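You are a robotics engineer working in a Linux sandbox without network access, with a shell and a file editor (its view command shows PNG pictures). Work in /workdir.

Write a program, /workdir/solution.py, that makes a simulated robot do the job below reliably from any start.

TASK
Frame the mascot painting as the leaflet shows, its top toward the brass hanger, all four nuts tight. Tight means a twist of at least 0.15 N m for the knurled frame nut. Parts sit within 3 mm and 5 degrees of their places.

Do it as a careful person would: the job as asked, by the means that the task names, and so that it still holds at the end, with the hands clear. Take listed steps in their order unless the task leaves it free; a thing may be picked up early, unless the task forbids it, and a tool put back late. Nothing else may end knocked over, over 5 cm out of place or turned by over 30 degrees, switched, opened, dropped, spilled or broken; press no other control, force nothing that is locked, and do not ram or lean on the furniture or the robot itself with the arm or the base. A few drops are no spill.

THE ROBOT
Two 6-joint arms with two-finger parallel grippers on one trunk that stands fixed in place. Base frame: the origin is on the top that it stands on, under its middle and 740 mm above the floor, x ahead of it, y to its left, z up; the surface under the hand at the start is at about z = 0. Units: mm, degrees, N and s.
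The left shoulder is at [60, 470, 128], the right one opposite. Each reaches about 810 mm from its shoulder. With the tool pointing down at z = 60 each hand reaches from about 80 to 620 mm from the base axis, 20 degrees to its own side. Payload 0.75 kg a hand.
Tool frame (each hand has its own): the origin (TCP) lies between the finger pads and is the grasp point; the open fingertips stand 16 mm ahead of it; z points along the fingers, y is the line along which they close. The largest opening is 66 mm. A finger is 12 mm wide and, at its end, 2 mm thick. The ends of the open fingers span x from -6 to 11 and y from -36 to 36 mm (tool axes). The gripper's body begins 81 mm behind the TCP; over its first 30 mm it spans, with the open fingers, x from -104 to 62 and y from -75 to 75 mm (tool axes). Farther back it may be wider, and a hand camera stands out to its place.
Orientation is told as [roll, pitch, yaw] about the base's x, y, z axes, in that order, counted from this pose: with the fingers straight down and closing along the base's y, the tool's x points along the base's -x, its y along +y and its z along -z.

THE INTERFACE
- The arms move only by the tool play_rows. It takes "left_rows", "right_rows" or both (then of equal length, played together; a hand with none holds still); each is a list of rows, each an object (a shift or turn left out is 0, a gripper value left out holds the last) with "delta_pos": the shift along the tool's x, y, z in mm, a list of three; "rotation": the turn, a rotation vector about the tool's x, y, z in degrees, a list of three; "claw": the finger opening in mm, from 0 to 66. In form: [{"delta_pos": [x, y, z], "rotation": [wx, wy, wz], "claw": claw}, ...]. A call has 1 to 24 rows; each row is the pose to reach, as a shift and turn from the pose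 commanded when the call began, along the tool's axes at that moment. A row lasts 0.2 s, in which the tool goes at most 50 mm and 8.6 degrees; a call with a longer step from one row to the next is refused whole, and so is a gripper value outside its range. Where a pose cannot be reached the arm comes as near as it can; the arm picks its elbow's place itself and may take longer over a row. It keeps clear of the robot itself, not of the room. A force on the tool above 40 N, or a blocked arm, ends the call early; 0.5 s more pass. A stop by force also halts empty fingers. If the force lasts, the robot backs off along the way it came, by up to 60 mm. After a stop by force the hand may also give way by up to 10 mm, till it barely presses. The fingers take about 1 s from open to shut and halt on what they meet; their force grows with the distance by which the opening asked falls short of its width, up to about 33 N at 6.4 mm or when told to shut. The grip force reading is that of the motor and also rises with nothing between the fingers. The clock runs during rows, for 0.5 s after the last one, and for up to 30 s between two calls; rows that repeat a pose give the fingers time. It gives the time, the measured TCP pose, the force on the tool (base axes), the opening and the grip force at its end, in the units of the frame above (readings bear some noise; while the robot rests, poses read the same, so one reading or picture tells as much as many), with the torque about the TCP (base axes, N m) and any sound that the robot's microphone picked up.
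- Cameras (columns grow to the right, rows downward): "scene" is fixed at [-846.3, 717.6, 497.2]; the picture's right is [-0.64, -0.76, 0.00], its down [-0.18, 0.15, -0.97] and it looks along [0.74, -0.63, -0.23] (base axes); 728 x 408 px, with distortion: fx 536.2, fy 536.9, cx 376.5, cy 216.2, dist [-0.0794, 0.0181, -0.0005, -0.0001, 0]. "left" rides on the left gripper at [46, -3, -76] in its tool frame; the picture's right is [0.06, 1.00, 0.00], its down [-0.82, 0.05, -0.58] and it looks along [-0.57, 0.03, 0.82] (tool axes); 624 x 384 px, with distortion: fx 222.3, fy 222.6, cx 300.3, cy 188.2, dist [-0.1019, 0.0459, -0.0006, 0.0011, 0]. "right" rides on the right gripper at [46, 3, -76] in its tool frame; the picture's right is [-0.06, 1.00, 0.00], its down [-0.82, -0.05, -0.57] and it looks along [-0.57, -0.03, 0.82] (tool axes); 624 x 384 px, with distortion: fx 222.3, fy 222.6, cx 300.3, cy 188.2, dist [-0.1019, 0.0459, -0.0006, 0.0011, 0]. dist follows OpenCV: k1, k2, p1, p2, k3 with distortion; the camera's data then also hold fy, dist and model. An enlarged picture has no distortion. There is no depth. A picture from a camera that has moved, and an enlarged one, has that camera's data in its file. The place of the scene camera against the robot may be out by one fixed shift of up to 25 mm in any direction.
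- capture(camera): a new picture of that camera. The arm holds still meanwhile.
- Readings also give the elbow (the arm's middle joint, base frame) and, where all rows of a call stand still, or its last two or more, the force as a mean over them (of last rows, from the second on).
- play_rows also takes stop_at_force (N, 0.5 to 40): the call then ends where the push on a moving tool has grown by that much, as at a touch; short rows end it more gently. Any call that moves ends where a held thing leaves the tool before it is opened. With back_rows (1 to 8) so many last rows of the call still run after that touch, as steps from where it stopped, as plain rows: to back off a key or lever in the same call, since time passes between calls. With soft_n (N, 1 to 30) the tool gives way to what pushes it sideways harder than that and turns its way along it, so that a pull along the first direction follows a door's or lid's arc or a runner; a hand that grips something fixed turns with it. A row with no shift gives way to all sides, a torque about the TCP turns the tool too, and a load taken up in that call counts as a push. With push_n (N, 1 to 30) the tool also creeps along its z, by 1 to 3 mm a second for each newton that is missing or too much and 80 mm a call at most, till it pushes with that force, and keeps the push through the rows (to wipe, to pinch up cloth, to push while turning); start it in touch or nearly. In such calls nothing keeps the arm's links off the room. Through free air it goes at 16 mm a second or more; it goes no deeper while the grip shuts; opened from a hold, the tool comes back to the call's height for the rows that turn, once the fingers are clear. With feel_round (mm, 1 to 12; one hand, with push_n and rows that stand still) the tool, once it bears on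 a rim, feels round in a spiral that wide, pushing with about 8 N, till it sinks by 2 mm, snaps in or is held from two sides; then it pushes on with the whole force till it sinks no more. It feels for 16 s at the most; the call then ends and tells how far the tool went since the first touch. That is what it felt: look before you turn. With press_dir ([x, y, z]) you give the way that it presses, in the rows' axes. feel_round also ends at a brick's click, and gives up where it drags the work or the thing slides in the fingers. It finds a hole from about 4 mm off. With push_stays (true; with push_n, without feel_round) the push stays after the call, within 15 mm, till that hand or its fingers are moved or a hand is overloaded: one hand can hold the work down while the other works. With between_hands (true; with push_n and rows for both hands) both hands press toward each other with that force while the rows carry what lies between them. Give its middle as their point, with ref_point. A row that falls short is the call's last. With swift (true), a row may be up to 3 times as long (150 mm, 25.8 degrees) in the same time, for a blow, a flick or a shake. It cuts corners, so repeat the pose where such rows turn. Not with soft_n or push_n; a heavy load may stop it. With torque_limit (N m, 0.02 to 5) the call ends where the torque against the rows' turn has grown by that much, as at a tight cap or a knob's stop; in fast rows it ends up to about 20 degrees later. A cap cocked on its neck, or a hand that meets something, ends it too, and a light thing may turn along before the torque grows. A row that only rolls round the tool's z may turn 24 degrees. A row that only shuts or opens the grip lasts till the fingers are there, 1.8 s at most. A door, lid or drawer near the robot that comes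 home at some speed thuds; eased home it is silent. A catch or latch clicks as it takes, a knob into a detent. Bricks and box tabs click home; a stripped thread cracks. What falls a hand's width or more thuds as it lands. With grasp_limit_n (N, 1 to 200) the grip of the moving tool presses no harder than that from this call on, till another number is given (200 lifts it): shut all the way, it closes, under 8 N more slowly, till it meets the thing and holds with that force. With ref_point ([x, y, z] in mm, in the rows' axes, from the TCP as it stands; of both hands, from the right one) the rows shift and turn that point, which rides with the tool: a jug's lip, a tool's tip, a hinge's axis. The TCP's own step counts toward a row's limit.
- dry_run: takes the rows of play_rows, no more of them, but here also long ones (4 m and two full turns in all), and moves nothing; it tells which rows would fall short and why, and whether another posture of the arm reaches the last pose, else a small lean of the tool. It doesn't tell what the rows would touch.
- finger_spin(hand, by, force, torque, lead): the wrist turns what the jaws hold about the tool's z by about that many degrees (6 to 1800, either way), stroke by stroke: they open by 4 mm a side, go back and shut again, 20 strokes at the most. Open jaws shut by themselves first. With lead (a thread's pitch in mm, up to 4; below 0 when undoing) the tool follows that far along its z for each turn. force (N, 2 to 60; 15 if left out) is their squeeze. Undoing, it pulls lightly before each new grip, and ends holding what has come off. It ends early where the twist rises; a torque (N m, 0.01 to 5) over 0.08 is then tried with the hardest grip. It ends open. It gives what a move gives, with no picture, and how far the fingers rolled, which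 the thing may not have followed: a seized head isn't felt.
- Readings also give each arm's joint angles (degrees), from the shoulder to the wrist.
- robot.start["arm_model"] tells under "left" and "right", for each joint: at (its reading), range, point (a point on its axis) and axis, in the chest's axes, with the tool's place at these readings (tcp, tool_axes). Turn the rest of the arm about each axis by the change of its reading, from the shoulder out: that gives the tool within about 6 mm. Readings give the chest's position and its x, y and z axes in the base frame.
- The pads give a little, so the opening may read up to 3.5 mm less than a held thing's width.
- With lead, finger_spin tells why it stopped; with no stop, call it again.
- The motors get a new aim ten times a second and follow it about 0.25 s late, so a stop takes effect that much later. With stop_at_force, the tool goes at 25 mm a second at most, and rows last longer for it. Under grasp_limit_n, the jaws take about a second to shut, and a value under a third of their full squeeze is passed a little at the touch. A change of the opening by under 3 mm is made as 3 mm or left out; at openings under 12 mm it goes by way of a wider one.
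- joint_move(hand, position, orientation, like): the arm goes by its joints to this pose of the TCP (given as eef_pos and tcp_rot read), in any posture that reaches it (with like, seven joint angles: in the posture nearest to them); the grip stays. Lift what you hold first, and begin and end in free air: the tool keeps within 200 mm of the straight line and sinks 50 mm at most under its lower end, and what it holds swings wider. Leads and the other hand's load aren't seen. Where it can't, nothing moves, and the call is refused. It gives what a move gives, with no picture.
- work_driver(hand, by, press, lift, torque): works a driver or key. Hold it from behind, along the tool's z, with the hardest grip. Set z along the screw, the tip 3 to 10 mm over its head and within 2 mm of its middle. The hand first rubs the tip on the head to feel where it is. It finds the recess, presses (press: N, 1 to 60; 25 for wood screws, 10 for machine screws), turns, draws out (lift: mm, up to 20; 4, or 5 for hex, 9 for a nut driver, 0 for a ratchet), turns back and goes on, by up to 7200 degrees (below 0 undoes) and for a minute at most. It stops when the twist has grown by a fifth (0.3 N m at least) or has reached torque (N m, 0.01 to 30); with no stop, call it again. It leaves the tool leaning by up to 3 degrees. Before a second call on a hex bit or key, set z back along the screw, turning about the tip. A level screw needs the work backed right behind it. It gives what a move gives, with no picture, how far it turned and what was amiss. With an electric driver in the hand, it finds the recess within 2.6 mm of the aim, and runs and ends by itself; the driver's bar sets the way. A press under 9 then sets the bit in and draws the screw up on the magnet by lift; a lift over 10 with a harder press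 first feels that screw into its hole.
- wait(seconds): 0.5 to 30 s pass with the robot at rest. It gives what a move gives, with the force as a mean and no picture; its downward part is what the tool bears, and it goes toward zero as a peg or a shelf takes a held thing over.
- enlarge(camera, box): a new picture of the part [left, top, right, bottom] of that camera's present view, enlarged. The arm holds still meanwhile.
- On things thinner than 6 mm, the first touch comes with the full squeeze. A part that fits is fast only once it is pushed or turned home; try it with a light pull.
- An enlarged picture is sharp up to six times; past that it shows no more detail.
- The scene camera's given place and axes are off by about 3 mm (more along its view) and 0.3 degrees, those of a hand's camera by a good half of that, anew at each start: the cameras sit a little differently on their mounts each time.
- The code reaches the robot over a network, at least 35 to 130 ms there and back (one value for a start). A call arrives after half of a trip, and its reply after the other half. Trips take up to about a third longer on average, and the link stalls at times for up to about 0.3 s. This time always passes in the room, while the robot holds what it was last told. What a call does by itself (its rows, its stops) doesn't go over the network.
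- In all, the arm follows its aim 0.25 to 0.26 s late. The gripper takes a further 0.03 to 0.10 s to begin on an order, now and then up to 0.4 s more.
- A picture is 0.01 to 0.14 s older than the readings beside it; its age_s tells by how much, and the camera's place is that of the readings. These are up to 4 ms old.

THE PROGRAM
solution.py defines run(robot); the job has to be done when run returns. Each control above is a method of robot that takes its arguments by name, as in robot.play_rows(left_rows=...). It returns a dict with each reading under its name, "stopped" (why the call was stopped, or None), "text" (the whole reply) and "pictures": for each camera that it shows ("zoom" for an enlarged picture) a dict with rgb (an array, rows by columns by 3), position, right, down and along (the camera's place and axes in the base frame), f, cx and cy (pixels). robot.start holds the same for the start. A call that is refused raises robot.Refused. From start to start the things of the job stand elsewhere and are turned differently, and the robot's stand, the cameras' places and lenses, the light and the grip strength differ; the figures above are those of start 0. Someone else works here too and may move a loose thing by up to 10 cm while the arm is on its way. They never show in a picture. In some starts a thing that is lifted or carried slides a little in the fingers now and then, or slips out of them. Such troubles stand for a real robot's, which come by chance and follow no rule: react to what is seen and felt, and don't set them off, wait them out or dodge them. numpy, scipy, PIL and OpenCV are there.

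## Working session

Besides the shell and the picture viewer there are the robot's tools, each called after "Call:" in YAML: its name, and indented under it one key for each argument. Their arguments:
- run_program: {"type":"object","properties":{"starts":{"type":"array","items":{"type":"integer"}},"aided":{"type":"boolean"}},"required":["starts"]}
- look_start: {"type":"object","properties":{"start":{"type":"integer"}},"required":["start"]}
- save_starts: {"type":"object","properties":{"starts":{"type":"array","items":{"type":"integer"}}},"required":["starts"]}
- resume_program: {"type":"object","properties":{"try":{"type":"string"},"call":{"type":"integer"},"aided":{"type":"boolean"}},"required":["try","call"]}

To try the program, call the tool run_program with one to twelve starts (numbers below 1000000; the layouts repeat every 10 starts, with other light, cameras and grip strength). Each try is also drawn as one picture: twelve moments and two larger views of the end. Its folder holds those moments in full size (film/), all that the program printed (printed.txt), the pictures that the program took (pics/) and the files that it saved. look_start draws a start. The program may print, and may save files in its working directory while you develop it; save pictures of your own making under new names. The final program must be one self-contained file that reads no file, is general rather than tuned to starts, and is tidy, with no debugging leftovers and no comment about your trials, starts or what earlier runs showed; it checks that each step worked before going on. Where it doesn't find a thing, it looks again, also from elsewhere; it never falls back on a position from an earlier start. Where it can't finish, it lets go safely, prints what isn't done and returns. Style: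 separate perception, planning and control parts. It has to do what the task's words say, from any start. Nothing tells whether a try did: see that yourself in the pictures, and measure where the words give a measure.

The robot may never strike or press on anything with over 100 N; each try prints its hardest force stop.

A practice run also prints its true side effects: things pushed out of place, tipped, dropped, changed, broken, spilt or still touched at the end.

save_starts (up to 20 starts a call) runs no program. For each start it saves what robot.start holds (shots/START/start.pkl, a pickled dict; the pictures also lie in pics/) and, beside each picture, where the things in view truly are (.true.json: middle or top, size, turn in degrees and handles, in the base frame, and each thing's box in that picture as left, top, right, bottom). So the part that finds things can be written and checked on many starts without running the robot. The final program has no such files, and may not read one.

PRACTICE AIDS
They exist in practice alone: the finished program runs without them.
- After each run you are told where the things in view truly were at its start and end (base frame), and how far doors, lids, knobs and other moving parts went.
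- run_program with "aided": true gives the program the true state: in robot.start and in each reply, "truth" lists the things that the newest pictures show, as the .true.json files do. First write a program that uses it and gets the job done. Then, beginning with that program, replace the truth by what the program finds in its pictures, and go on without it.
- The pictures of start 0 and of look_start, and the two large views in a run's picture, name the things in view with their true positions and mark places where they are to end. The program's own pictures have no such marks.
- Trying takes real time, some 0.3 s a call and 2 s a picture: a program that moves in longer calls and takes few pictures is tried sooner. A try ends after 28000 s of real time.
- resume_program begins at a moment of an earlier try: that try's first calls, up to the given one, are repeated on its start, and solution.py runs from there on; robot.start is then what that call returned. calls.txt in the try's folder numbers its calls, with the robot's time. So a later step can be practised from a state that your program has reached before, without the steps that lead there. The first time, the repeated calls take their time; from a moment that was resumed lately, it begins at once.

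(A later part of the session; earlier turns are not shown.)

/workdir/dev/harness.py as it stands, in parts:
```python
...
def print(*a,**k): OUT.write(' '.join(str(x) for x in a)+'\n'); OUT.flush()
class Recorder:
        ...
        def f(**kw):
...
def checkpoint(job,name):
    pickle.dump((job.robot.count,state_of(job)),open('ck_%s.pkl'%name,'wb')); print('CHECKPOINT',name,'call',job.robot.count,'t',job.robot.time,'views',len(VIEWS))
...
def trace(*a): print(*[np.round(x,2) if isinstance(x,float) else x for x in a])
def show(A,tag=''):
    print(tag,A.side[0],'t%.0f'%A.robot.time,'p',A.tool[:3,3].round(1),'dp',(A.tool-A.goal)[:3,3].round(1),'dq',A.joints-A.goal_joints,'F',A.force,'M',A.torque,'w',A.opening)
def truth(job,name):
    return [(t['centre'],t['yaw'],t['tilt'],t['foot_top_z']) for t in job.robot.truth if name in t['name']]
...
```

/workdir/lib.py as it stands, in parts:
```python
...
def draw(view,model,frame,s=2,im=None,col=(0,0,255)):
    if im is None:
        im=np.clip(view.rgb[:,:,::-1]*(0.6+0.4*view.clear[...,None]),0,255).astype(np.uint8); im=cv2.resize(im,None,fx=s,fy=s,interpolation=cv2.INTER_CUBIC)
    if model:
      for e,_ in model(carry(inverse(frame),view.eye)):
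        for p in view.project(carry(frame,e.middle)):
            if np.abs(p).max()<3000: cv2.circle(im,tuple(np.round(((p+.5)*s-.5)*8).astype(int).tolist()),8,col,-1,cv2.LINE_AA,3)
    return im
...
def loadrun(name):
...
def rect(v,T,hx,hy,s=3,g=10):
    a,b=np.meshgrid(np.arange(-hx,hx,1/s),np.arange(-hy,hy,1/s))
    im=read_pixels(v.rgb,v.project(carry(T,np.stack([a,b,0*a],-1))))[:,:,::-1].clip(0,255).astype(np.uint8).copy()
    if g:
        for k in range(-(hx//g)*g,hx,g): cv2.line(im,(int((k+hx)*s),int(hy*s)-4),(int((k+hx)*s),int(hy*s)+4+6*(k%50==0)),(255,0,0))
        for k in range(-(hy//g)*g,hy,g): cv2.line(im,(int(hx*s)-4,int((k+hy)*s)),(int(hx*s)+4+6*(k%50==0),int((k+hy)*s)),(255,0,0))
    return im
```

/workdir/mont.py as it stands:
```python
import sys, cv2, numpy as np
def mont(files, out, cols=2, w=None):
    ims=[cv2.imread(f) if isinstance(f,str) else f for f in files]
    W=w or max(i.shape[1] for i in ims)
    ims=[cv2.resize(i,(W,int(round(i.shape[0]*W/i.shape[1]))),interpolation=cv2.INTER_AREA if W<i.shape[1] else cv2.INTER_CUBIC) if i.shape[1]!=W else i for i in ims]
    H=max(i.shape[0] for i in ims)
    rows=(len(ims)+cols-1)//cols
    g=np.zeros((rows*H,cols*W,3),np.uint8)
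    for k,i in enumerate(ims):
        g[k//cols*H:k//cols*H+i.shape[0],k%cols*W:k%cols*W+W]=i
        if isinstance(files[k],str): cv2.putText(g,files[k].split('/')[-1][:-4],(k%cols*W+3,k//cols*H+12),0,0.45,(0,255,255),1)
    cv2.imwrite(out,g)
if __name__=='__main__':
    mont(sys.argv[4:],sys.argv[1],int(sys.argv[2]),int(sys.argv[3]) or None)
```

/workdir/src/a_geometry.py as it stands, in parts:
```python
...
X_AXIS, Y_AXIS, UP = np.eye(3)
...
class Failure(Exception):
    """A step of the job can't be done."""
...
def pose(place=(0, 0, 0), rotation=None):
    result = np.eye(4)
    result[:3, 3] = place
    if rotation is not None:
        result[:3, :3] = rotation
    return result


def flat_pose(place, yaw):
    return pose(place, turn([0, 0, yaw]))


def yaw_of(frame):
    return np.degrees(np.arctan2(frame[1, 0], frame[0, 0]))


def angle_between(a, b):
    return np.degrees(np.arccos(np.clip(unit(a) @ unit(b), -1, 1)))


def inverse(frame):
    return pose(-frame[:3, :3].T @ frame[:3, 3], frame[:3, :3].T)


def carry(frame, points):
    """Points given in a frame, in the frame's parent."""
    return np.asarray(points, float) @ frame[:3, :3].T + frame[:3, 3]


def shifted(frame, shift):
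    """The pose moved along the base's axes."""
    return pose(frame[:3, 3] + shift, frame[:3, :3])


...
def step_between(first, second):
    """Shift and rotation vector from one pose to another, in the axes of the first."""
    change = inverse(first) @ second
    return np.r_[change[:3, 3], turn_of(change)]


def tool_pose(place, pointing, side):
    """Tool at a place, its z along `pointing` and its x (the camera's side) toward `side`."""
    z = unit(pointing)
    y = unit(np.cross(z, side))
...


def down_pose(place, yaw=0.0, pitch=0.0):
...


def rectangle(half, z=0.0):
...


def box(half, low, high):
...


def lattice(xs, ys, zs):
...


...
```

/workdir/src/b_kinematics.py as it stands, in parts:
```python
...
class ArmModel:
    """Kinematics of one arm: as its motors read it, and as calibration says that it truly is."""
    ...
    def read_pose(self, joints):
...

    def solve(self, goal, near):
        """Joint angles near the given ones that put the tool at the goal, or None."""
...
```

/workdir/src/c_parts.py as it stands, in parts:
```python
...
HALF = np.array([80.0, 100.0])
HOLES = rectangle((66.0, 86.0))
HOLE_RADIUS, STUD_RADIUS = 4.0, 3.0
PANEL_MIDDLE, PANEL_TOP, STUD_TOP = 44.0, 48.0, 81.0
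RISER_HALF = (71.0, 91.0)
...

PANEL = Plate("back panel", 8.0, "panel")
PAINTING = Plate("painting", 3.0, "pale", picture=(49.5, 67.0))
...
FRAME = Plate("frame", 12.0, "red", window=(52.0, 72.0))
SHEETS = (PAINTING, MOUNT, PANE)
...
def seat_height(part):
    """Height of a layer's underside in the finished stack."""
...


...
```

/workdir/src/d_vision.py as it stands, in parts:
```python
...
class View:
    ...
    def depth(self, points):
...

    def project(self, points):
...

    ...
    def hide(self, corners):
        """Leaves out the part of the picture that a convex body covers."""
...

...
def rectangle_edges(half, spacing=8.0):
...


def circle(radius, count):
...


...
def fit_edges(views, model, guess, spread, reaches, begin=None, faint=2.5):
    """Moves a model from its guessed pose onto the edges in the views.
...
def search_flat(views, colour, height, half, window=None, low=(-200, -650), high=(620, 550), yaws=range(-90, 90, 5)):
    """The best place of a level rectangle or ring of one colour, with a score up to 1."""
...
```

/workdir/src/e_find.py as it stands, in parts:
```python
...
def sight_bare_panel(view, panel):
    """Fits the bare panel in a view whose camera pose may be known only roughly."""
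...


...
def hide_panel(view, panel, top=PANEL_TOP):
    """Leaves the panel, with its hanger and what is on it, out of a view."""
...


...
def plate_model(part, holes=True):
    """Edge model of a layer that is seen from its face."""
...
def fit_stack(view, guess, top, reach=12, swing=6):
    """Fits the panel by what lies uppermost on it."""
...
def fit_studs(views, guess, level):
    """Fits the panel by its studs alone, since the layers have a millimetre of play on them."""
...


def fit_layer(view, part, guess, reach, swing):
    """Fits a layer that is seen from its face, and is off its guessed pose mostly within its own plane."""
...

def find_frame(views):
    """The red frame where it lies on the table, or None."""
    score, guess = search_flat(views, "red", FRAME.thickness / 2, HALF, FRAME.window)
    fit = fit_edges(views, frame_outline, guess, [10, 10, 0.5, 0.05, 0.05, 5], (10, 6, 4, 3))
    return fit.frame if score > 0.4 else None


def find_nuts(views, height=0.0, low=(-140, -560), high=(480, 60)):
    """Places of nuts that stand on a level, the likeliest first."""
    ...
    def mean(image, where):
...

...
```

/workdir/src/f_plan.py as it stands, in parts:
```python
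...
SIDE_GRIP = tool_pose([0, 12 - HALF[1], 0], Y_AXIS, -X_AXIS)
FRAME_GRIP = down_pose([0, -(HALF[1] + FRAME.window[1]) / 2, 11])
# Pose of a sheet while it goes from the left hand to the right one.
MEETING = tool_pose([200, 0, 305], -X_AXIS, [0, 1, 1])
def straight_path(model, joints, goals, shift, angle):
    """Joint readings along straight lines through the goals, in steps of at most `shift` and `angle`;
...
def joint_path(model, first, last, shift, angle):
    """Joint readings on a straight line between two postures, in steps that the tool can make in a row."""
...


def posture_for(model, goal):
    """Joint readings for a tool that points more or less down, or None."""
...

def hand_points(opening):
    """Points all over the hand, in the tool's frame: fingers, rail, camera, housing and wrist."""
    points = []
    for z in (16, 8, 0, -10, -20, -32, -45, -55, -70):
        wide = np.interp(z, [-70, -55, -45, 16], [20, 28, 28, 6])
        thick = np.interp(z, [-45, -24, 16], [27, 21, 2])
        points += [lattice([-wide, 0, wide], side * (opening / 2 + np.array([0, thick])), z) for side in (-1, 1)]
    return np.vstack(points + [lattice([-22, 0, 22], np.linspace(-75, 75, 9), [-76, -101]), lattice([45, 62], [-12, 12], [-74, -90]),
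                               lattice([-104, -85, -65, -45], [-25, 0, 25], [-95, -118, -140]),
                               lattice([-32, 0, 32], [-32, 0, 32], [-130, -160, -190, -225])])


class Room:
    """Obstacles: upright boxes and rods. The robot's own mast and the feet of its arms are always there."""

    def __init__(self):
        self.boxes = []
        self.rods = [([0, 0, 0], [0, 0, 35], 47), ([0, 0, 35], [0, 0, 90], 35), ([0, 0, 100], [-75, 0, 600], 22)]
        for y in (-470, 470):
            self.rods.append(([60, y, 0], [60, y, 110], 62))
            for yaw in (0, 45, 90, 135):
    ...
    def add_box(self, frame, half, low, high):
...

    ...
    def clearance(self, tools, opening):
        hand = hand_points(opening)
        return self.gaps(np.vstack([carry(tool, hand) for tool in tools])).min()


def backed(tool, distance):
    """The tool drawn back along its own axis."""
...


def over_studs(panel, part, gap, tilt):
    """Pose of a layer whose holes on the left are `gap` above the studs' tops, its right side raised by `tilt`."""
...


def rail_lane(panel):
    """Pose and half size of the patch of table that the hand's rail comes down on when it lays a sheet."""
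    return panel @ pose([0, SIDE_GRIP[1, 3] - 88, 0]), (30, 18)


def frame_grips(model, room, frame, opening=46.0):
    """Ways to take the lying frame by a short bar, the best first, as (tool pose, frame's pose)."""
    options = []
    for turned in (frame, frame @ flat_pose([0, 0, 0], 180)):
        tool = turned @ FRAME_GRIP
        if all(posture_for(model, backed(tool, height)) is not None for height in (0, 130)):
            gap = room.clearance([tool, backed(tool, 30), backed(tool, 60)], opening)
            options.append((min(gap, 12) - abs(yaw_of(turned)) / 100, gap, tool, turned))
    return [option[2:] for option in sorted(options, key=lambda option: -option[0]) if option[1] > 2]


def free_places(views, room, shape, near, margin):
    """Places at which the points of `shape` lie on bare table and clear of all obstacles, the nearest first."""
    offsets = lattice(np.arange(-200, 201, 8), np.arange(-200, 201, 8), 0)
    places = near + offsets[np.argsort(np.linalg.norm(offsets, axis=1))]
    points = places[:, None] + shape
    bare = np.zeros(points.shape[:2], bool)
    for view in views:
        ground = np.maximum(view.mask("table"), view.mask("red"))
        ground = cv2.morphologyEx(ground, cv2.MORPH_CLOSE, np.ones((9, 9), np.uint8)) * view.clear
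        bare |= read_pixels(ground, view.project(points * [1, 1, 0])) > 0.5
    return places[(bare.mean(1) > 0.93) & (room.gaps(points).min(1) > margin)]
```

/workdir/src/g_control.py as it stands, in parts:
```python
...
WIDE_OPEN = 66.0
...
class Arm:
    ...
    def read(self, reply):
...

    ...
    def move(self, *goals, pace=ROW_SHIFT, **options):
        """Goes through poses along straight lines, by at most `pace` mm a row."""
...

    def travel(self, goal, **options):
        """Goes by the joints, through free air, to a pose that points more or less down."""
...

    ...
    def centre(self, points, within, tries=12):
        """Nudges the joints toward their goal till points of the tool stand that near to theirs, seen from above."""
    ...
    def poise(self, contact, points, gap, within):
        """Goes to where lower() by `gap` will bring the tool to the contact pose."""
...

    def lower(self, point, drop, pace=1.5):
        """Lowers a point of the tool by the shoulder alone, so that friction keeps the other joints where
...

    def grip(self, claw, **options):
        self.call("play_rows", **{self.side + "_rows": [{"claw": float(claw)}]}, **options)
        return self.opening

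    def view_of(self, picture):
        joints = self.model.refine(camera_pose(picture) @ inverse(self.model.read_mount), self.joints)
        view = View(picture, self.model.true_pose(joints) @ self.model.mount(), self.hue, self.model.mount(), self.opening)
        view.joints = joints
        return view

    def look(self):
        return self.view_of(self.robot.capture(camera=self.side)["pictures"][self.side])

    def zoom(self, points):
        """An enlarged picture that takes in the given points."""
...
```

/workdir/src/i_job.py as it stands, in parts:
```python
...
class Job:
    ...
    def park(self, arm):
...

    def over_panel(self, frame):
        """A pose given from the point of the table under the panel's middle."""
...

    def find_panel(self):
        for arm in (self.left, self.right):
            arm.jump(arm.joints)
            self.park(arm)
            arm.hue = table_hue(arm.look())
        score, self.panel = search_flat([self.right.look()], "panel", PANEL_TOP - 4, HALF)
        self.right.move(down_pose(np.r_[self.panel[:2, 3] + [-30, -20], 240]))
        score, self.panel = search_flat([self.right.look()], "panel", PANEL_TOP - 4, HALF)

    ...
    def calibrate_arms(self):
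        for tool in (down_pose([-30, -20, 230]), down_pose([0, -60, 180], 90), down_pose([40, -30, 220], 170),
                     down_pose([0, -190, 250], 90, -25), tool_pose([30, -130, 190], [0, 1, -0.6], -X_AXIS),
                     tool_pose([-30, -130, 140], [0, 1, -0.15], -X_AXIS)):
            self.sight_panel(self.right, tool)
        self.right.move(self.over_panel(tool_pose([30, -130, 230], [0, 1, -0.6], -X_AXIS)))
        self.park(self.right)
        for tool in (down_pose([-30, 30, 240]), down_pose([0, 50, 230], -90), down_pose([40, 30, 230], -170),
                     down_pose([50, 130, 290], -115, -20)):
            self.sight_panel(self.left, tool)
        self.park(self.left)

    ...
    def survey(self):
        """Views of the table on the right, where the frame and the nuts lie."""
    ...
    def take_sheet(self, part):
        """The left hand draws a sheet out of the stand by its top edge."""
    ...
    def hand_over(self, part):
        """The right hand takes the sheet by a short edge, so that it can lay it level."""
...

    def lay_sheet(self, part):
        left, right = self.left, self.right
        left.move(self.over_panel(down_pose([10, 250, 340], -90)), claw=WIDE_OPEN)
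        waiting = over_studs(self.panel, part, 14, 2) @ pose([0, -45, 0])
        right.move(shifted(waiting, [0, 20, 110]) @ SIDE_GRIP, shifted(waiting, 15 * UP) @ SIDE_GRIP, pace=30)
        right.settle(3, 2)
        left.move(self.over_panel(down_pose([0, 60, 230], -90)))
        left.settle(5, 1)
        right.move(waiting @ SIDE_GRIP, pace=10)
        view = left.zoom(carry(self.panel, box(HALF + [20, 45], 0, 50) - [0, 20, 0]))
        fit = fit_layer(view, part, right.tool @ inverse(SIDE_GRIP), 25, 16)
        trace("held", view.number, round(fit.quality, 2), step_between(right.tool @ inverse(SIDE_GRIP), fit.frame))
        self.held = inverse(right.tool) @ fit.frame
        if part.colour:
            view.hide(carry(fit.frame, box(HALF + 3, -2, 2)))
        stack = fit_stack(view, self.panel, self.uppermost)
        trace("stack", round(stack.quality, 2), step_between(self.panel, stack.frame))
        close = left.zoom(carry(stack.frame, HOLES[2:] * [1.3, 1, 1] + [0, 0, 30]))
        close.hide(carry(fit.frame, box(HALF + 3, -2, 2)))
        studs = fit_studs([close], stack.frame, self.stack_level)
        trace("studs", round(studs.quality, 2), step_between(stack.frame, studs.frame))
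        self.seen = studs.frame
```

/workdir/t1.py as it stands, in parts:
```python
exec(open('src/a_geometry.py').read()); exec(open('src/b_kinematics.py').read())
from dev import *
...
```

View /workdir/m.png

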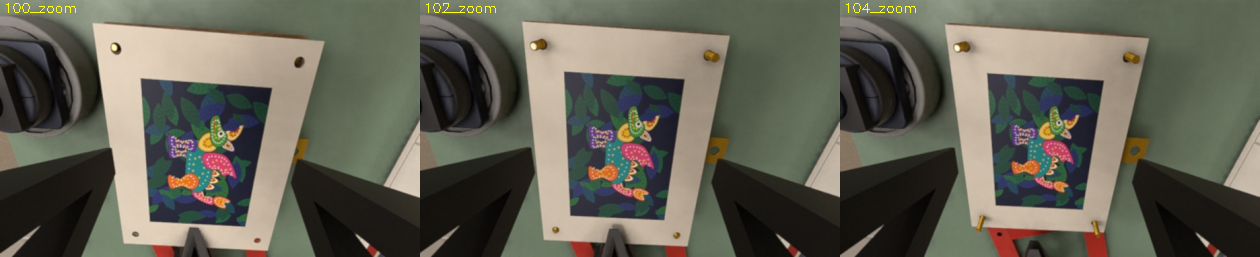

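```bash
cd /workdir && cat > t7.py <<'E'
import lib
from lib import *
st,log,V=loadrun('016_start9')
ims=[]
for top,th in ((48,8),(50,10),(52,12),(52,8),(54,14)):
    lib.PANEL_TOP=top; lib.PANEL_MIDDLE=top-th/2; lib.PANEL.thickness=th
    P=flat_pose([163,-51,top-th/2],-.2); row=[]
    for i in range(4,14):
        v=V[i]; f=sight_bare_panel(v,P); row.append(f.matched)
        if i in(8,9) and (top,th) in((48,8),(52,12)):
            im=draw(v,bare_panel,f.frame,s=4); p=v.project(carry(f.frame,box(HALF,-20,40)))*4; a=p.min(0).astype(int).clip(0); b=p.max(0).astype(int); im=im[a[1]:b[1],a[0]:b[0]]; ims.append(cv2.resize(im,(int(im.shape[1]*600/im.shape[0]),600)))
    print(top,th,row)
cv2.imwrite('m.png',np.hstack(ims))
E
python3 t7.py
```

```text
48 8 [118, 128, 105, 95, 62, 120, 111, 122, 102, 120]
50 10 [115, 133, 101, 138, 58, 120, 107, 121, 105, 120]
52 12 [122, 128, 106, 141, 63, 127, 117, 134, 115, 135]
52 8 [122, 129, 106, 141, 63, 127, 116, 134, 115, 135]
54 14 [109, 128, 109, 135, 60, 119, 116, 126, 108, 130]
```

View /workdir/m.png

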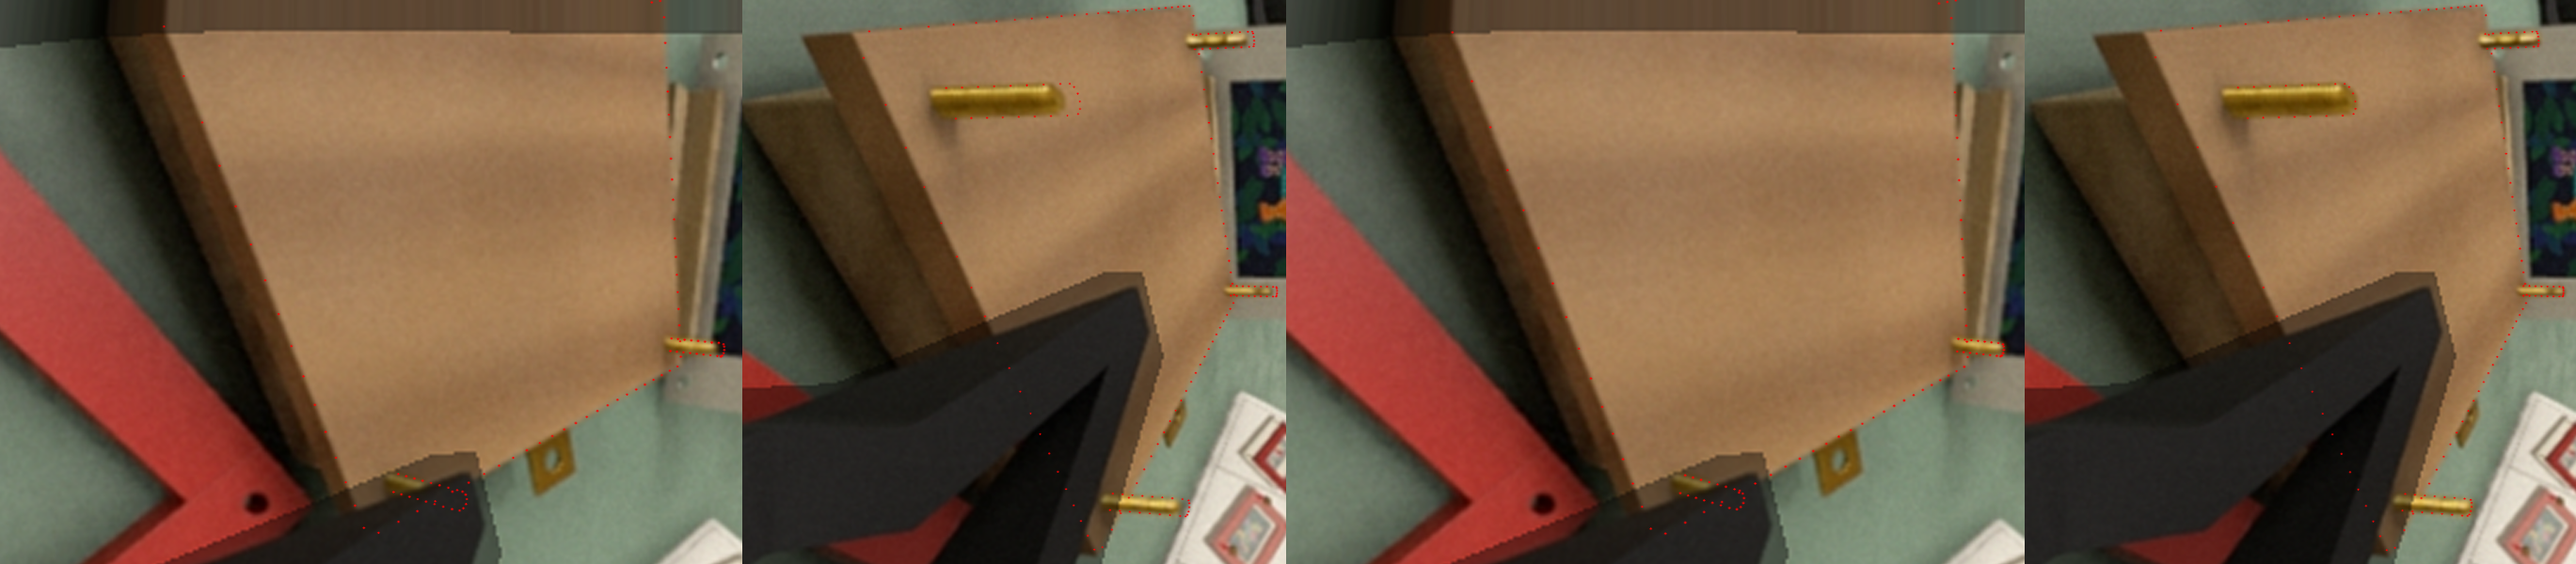

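```bash
cd /workdir && sed -i 's/PANEL_MIDDLE, PANEL_TOP, STUD_TOP = 44.0, 48.0, 81.0/PANEL_MIDDLE, PANEL_TOP, STUD_TOP = 46.0, 52.0, 81.0/; s/Plate("back panel", 8.0/Plate("back panel", 12.0/' src/c_parts.py && sed -i 's/tool_pose(\[30, -130, 190\]/tool_pose([-20, -130, 190]/; s/PANEL_TOP - 4/PANEL_MIDDLE/' src/i_job.py && cat > t7.py <<'E'
from lib import *
st,log,V=loadrun('016_start9')
ims=[]
for i in (2,7,8):
    v=V[i]; F=find_frame([v]) if i==2 else fit_edges([v],frame_outline,F,[10,10,3,1,1,5],(10,6,4,3)).frame
    f=fit_edges([v],plate_model(FRAME,False),F,[3,3,3,1,1,2],(4,3,2,1.5)); print(f.quality,f.frame[:3,3])
    ims.append(rect(v,f.frame@pose([0,0,6]),90,110,3))
cv2.imwrite('m.png',np.hstack(ims))
E
python3 t7.py; grep -n "44\b\|48\b" src/*.py
```

```text
0.9833333333333333 [ 182.42 -266.33    2.95]
1.0 [ 187.99 -264.03    2.22]
1.0 [ 192.27 -263.59    3.48]
src/c_parts.py:13:SLOTS = (-48.0, 0.0, 48.0)
src/c_parts.py:27:MOUNT = Plate("mount", 2.0, "pale", window=(44.0, 60.0))
src/d_vision.py:9:    [(19, 6, -29), (19, 48, -29), (26, 6, -45), (26, 48, -45), (22, 2, -70), (22, 48, -70),
src/d_vision.py:10:     (-22, -1, -62), (-40, 48, -80), (-40, -1, -80)])
```

View /workdir/m.png

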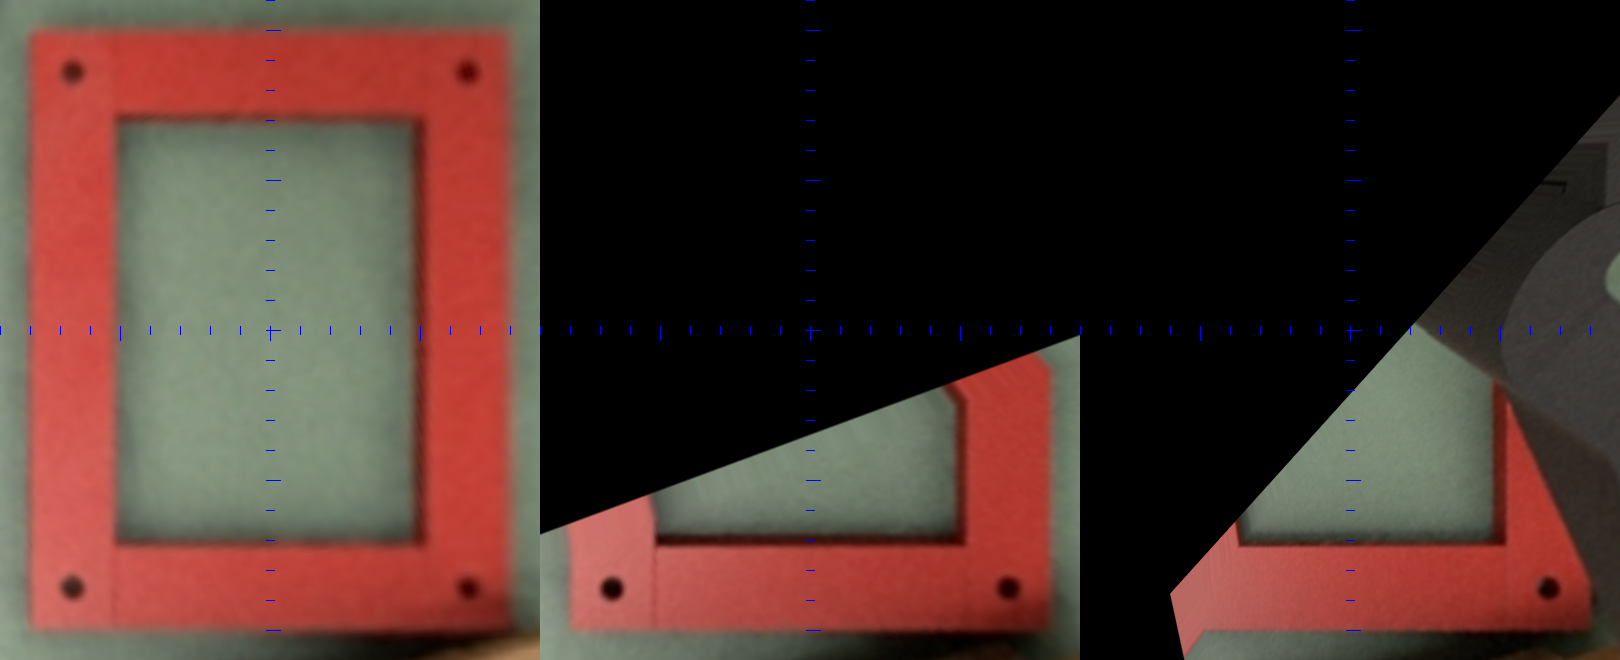

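```bash
cd /workdir && python3 - <<'E'
s=open('src/f_plan.py').read()
a=s.index("def hand_points("); b=s.index("class Room")
s=s[:a]+'''def hand_pieces(opening):
    """Points all over each convex piece of the hand, in the tool's frame: fingers, rail, camera, housing and wrist."""
    finger = []
    for z in (16, 8, 0, -10, -20, -32, -45, -55, -70):
        wide = np.interp(z, [-70, -55, -45, 16], [20, 28, 28, 6])
        thick = np.interp(z, [-45, -24, 16], [27, 21, 2])
        finger.append(lattice([-wide, 0, wide], opening / 2 + np.array([0, thick]), z))
    return [np.vstack(finger), np.vstack(finger) * [1, -1, 1],
            lattice([-22, 0, 22], np.linspace(-75, 75, 9), [-76, -101]), lattice([45, 62], [-12, 12], [-74, -90]),
            lattice([-104, -85, -65, -45], [-25, 0, 25], [-95, -118, -140]),
            lattice([-32, 0, 32], [-32, 0, 32], [-130, -160, -190, -225])]


'''+s[b:]
s=s.replace("hand = hand_points(opening)","hand = np.vstack(hand_pieces(opening))")
a=s.index("def rail_lane("); b=s.index("def free_places")
s=s[:a]+'''def rail_lane(panel):
    """The patch of table that the hand's rail comes down on when it lays a sheet, as an obstacle."""
    return panel @ pose([0, SIDE_GRIP[1, 3] - 88, 0]), (28, 19), 0, 20


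def in_lane(panel, points):
    lane, half = rail_lane(panel)[:2]
    return (np.abs(carry(inverse(lane), points))[..., :2] < half).all(-1).any()


def frame_gap(model, room, frame):
    """The room that the hand has when it takes the lying frame by its right bar; 0 if it can't."""
    tool = frame @ FRAME_GRIP
    if any(posture_for(model, backed(tool, height)) is None for height in (0, 130)):
        return 0.0
    return room.clearance([tool, backed(tool, 30), backed(tool, 60)], FRAME_OPENING)


'''+s[b:]
s=s.replace("# Pose of a sheet while","FRAME_OPENING = 46.0\n# Pose of a sheet while")
open('src/f_plan.py','w').write(s)

s=open('src/e_find.py').read()
s=s.replace('''def find_frame(views):
    """The red frame where it lies on the table, or None."""
    score, guess = search_flat(views, "red", FRAME.thickness / 2, HALF, FRAME.window)
    fit = fit_edges(views, frame_outline, guess, [10, 10, 0.5, 0.05, 0.05, 5], (10, 6, 4, 3))
    return fit.frame if score > 0.4 else None
''','''def fit_frame(views, guess):
    return fit_edges(views, frame_outline, guess, [10, 10, 1.5, 0.3, 0.3, 5], (10, 6, 4, 3))


def find_frame(views):
    """The red frame where it lies on the table, or None."""
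    score, guess = search_flat(views, "red", FRAME.thickness / 2, HALF, FRAME.window)
    return levelled(fit_frame(views, guess).frame, guess[2, 3]) if score > 0.4 else None
''')
open('src/e_find.py','w').write(s)

s=open('src/a_geometry.py').read()
s=s.replace('''def angle_between''','''def levelled(frame, height):
    return flat_pose(np.r_[frame[:2, 3], height], yaw_of(frame))


def angle_between''')
open('src/a_geometry.py','w').write(s)

s=open('src/g_control.py').read()
s=s.replace('''        view.joints = joints
''','''        view.joints = joints
        for piece in hand_pieces(self.partner.opening):
            if view.depth(carry(self.partner.tool, piece)).min() > 20:
                view.hide(carry(self.partner.tool, piece))
''')
open('src/g_control.py','w').write(s)

s=open('src/i_job.py').read()
a=s.index("    def lay_sheet(")
s=s[:a]+'''    def lay_sheet(self, part):
        left, right = self.left, self.right
        self.clear_lane()
        self.take_sheet(part)
        self.hand_over(part)
        left.move(self.over_panel(down_pose([10, 250, 340], -90)), claw=WIDE_OPEN)
        waiting = beside_studs(self.panel, part) @ SIDE_GRIP
        right.move(shifted(waiting, [0, 20, 110]), shifted(waiting, 15 * UP), pace=30)
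        left.move(self.over_panel(down_pose([0, 60, 230], -90)))
        checkpoint(self, part.name)
        self.thread_on(part, inverse(SIDE_GRIP))
        right.grip(13)
        right.move(backed(right.goal, 12), shifted(backed(right.goal, 45), 8 * UP), pace=5)
        right.move(self.over_panel(tool_pose([0, -150, 170], [0, 1, -0.2], -X_AXIS)),
                   self.over_panel(tool_pose([30, -190, 230], [0, 1, -0.9], -X_AXIS)))
        self.park(right)
        self.check_seat(part)

    # ---- onto the studs ---------------------------------------------------------------

    def sight_layer(self, part, guess, reach=8, swing=4):
        view = self.left.zoom(carry(guess, rectangle(HALF + reach)))
        fit = fit_layer(view, part, guess, reach, swing)
        trace("layer", view.number, round(fit.quality, 2), step_between(guess, fit.frame), stud_misses(self.panel, part, fit.frame)[[0, 2]].round(1).tolist())
        return fit

    def sight_studs(self, layer):
        """Finds the panel anew, by the part of it that a layer above leaves in sight."""
        cover = carry(layer, box(HALF + 3, -6, 6))
        view = self.left.zoom(carry(self.panel, box(HALF + 15, 0, 40)))
        view.hide(cover)
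        stack = fit_stack(view, self.panel, self.uppermost)
        close = self.left.zoom(carry(stack.frame, HOLES[2:] * [1.3, 1, 1] + [0, 0, 30]))
        close.hide(cover)
        studs = fit_studs([close], stack.frame, self.stack_level)
        trace("stack", view.number, round(stack.quality, 2), step_between(self.panel, stack.frame), "studs", round(studs.quality, 2), step_between(stack.frame, studs.frame))
        self.panel = studs.frame

    def thread_on(self, part, held):
        """The right hand lowers a layer over the studs while the left camera watches.
        `held` is about where the layer is in the tool's frame."""
        arm = self.right
        for attempt in range(6):
            if attempt % 2 == 0:
                if attempt:
                    arm.move(beside_studs(self.panel, part) @ inverse(held), pace=10)
                layer = self.sight_layer(part, arm.tool @ held, 25, 16).frame
                held = inverse(arm.tool) @ layer
                self.sight_studs(layer)
            for gap, within in ((12, 2.0), (5, 0.6)):
                arm.poise(over_studs(self.panel, part, 0, 1) @ inverse(held), carry(held, HOLES), gap, within)
                fit = self.sight_layer(part, arm.tool @ held)
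                held = inverse(arm.tool) @ fit.frame
            arm.lower(carry(held, HOLES[:2].mean(0)), gap + 9)
            for radius in (2.0, 3.0, 0):
                misses = stud_misses(self.panel, part, self.sight_layer(part, arm.tool @ held).frame)
                show(arm, "low")
                if misses[2:, 2].mean() < -4 and np.linalg.norm(misses[:, :2], axis=1).max() < 3.5:
                    return held
                if radius:
                    arm.stir(radius)
            arm.lower(held[:3, 3], -25)
        raise Failure(f"the {part.name} would not go over the studs")

    def check_seat(self, part):
        seat = self.panel @ pose((seat_height(part) + part.thickness / 2 - PANEL_MIDDLE) * UP)
        self.sight_layer(part, seat)
        self.laid.append(part)

    # ---- the frame --------------------------------------------------------------------

    def take_frame(self, frame):
        """The right hand shuts on the right bar of the lying frame. False if the frame isn't there."""
        arm = self.right
        arm.travel(backed(frame @ FRAME_GRIP, 130), claw=FRAME_OPENING)
        for height in (40, 0):
            view = arm.look()
            hide_panel(view, self.panel, self.stack_level)
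            fit = fit_frame([view], frame)
            trace("frame", view.number, round(fit.quality, 2), step_between(frame, fit.frame))
            if fit.quality < 0.5:
                break
            frame = levelled(fit.frame, fit.frame[2, 3])
            arm.move(backed(frame @ FRAME_GRIP, height), pace=8 + height / 2)
            if height:
                arm.centre(np.zeros(3), 1.5)
        else:
            show(arm, "at frame")
            if abs(arm.grip(0) - (HALF[1] - FRAME.window[1])) < 4.5:
                return True
            arm.grip(FRAME_OPENING)
        arm.move(backed(frame @ FRAME_GRIP, 130))
        return False

    def shift_frame(self, views, frame, nuts):
        """Sets the frame down nearby, out of the rail's lane and where it is easy to take."""
        arm, room, blocked = self.right, self.room(nuts), self.room(nuts)
        blocked.add_box(*rail_lane(self.panel))
        gripped = max((frame, frame @ flat_pose([0, 0, 0], 180)), key=lambda way: min(frame_gap(arm.model, room, way), 8))
        for place in free_places(views, blocked, FRAME_SHAPE @ frame[:3, :3].T, frame[:3, 3], 7)[:150]:
            way = place - frame[:3, 3]
            if min(frame_gap(arm.model, room, shifted(side, way)) for side in (frame, gripped)) > 8:
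                break
        else:
            raise Failure("there is no free place for the frame")
        trace("shift frame", frame[:3, 3], yaw_of(gripped), way)
        if self.take_frame(gripped):
            grip = arm.goal
            arm.move(shifted(grip, 28 * UP), shifted(grip, way + 28 * UP), shifted(grip, way + UP), pace=10)
            arm.grip(FRAME_OPENING)
            arm.move(backed(arm.goal, 130))

    def clear_lane(self):
        """Makes room for the hand beside the panel."""
        for _ in range(6):
            views = self.survey()
            frame, nuts = find_frame(views), find_nuts(views)[:4]
            if frame is not None and in_lane(self.panel, carry(frame, FRAME_SHAPE)):
                self.shift_frame(views, frame, nuts)
            else:
                return

    def lay_frame(self):
        left, right = self.left, self.right
        for _ in range(6):
            views = self.survey()
            frame, nuts = find_frame(views), find_nuts(views)[:4]
            if frame is None:
                continue
            if frame_gap(right.model, self.room(nuts), frame) < 3:
                self.shift_frame(views, frame, nuts)
            elif self.take_frame(frame):
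                break
        else:
            raise Failure("the frame could not be picked up")
        waiting = shifted(beside_studs(self.panel, FRAME), 20 * UP)
        left.travel(self.over_panel(down_pose([0, 85, 230], -90)))
        right.move(shifted(right.goal, 20 * UP), pace=6)
        right.move(levelled(frame, waiting[2, 3]) @ FRAME_GRIP, waiting @ FRAME_GRIP, pace=18)
        checkpoint(self, "frame")
        held = self.thread_on(FRAME, inverse(FRAME_GRIP))
        right.move(over_studs(self.panel, FRAME, seat_height(FRAME) + 3 - STUD_TOP, 0) @ inverse(held), pace=2)
        show(right, "frame down")
        right.grip(FRAME_OPENING)
        right.move(shifted(right.goal, 60 * UP), pace=15)
        self.park(right)
        self.check_seat(FRAME)
'''
open('src/i_job.py','w').write(s)

s=open('src/f_plan.py').read()
s=s.replace('''def rail_lane(''','''def beside_studs(panel, part):
    """Pose of a layer that waits above the panel, with the two studs on the left in sight."""
    return over_studs(panel, part, 14, 2) @ pose([0, -45, 0])


def stud_misses(panel, part, layer):
    """Where the lower mouth of each hole of a layer is, counted from the top of its stud."""
    return carry(inverse(panel) @ layer, HOLES - part.thickness / 2 * UP) - HOLES - (STUD_TOP - PANEL_MIDDLE) * UP


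def rail_lane(''')
s=s.replace("FRAME_OPENING = 46.0\n","FRAME_OPENING = 46.0\nFRAME_SHAPE = np.vstack([rectangle(HALF), rectangle_edges(HALF, 14).middle, rectangle_edges(FRAME.window, 14).middle])\n")
open('src/f_plan.py','w').write(s)
s=open('src/g_control.py').read()
s=s.replace('''    def grip(''','''    def stir(self, radius):
        """Goes twice round a small level circle, and back to its middle."""
        ring = circle(radius, 8)
        self.move(*(shifted(self.goal, offset) for offset in np.vstack([ring, 0.6 * ring, np.zeros(3)])))

    def grip(''')
open('src/g_control.py','w').write(s)
E
cat > dev/x6.py <<'E'
def experiment(job):
    L,R=job.left,job.right
    job.find_panel(); job.calibrate_arms()
    checkpoint(job,'cal')
    for part,n in zip(SHEETS,('mascot','mount','acrylic')):
        job.lay_sheet(part); print(truth(job,n),truth(job,'back panel'))
    checkpoint(job,'sheets')
    job.lay_frame(); print(truth(job,'red'),truth(job,'back panel'))
    checkpoint(job,'framed')
E
cat > t8.py <<'E'
from lib import *
st,log,V=loadrun('016_start9'); M=ArmModel(st,'right')
for y0 in(-50,50):
    P=pose([160,y0,0]); q=M.solve(over_studs(P@pose([0,0,46]),PAINTING,-10,2)@SIDE_GRIP,[52,18,158,144,88,-83]); T=M.read_pose(q)
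    p=straight_path(M,q,[backed(T,45),P@tool_pose([0, -150, 170], [0, 1, -0.2], -X_AXIS),P@tool_pose([30, -190, 230], [0, 1, -0.9], -X_AXIS)],38,6.5)
    print(None if p is None else np.array(p)[::2].round(0))
    if p:
        for j in joint_path(M,p[-1],posture_for(M,down_pose([130,-270,330])),38,6.5)[::4]: print(M.read_pose(j)[:3,3].round(),end='')
    q=posture_for(M,P@down_pose([0, -190, 250], 90, -25)); p=straight_path(M,q,[P@tool_pose([-20, -130, 190], [0, 1, -0.6], -X_AXIS),P@tool_pose([-30, -130, 140], [0, 1, -0.15], -X_AXIS)],38,6.5); print(p is not None)
E
python3 t8.py; python3 build.py x6
```

```text
[[ 48.  21. 162. 138.  90. -92.]
 [ 40.   4. 167. 128.  79. -82.]
 [ 37. -28. 163. 109.  56. -47.]
 [ 32. -38. 153.  79.  52. -14.]
 [ 32. -40. 142.  55.  58.   9.]]
[ 176. -237.  237.][ 140. -246.  269.][ 131. -265.  316.]True
[[ 65.  23. 145. 154.  78. -85.]
 [ 61.  10. 151. 149.  69. -81.]
 [ 60. -11. 149. 136.  45. -62.]
 [ 57. -21. 142.  96.  30. -22.]
 [ 55. -25. 132.  52.  36.  21.]]
[ 174. -143.  238.][ 135. -184.  268.][ 129. -251.  315.]True
1528 lines
```

Call:
run_program:
  starts: [9,4]
  aided: true

```text
start 9: the program ran to its end; ended at 496 s after 337 calls; force stops 0; side effects: pf mount is still touched; picture: runs/021_start9/film.png
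truly, at the start (base frame, mm): mascot painting middle [189.0, 135.0, 86.0], turned -19.0 degrees; cream window mount middle [221.0, 226.0, 86.0], turned -19.0 degrees; clear acrylic pane middle [205.0, 180.0, 86.0], turned -19.0 degrees; red picture frame middle [193.0, -262.0, 6.0], turned -73.0 degrees; knurled frame nut middle [21.0, -136.0, 7.0], turned -84.0 degrees; knurled frame nut middle [-20.0, -219.0, 7.0], turned -76.0 degrees; knurled frame nut middle [-6.0, -345.0, 7.0], turned -96.0 degrees; knurled frame nut middle [45.0, -305.0, 7.0], turned -74.0 degrees; frame back panel middle [174.0, -50.0, 61.0], turned -90.0 degrees; leaflet middle [494.0, -48.0, 133.0], turned -92.0 degrees; slotted sheet stand middle [204.0, 179.0, 13.0], turned -109.0 degrees
truly, at the end (base frame, mm): mascot painting middle [160.0, -52.0, 54.0], turned -90.0 degrees; cream window mount middle [160.0, -40.0, 105.0], turned -90.0 degrees; clear acrylic pane middle [205.0, 182.0, 86.0], turned -20.0 degrees; red picture frame middle [192.0, -260.0, 6.0], turned -73.0 degrees; knurled frame nut middle [21.0, -136.0, 7.0], turned -84.0 degrees; knurled frame nut middle [-20.0, -219.0, 7.0], turned -76.0 degrees; knurled frame nut middle [-6.0, -345.0, 7.0], turned -96.0 degrees; knurled frame nut middle [45.0, -305.0, 7.0], turned -74.0 degrees; frame back panel middle [174.0, -51.0, 61.0], turned -90.0 degrees; slotted sheet stand middle [204.0, 180.0, 13.0], turned -110.0 degrees; leaflet middle [494.0, -48.0, 133.0], turned -92.0 degrees

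start 4: the program ran to its end; ended at 380 s after 241 calls; force stops 0; side effects: none; picture: runs/021_start4/film.png
truly, at the start (base frame, mm): mascot painting middle [177.0, 211.0, 86.0], turned -9.0 degrees; cream window mount middle [193.0, 306.0, 86.0], turned -9.0 degrees; clear acrylic pane middle [185.0, 258.0, 86.0], turned -9.0 degrees; red picture frame middle [215.0, -186.0, 6.0], turned -70.0 degrees; knurled frame nut middle [56.0, -112.0, 7.0], turned -102.0 degrees; knurled frame nut middle [76.0, -179.0, 7.0], turned -96.0 degrees; knurled frame nut middle [-2.0, -222.0, 7.0], turned -123.0 degrees; knurled frame nut middle [133.0, -340.0, 7.0], turned -87.0 degrees; leaflet middle [452.0, 186.0, 133.0], turned -76.0 degrees; frame back panel middle [174.0, 50.0, 61.0], turned -90.0 degrees; slotted sheet stand middle [185.0, 257.0, 13.0], turned -99.0 degrees
truly, at the end (base frame, mm): mascot painting middle [159.0, 49.0, 54.0], turned -90.0 degrees; cream window mount middle [159.0, 48.0, 56.0], turned -90.0 degrees; clear acrylic pane middle [160.0, 48.0, 59.0], turned -90.0 degrees; red picture frame middle [160.0, 48.0, 67.0], turned -90.0 degrees; knurled frame nut middle [56.0, -112.0, 7.0], turned -102.0 degrees; knurled frame nut middle [76.0, -179.0, 7.0], turned -96.0 degrees; knurled frame nut middle [-2.0, -222.0, 7.0], turned -123.0 degrees; knurled frame nut middle [133.0, -340.0, 7.0], turned -87.0 degrees; frame back panel middle [174.0, 49.0, 61.0], turned -90.0 degrees; slotted sheet stand middle [185.0, 262.0, 13.0], turned -99.0 degrees; leaflet middle [452.0, 186.0, 133.0], turned -76.0 degrees
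```

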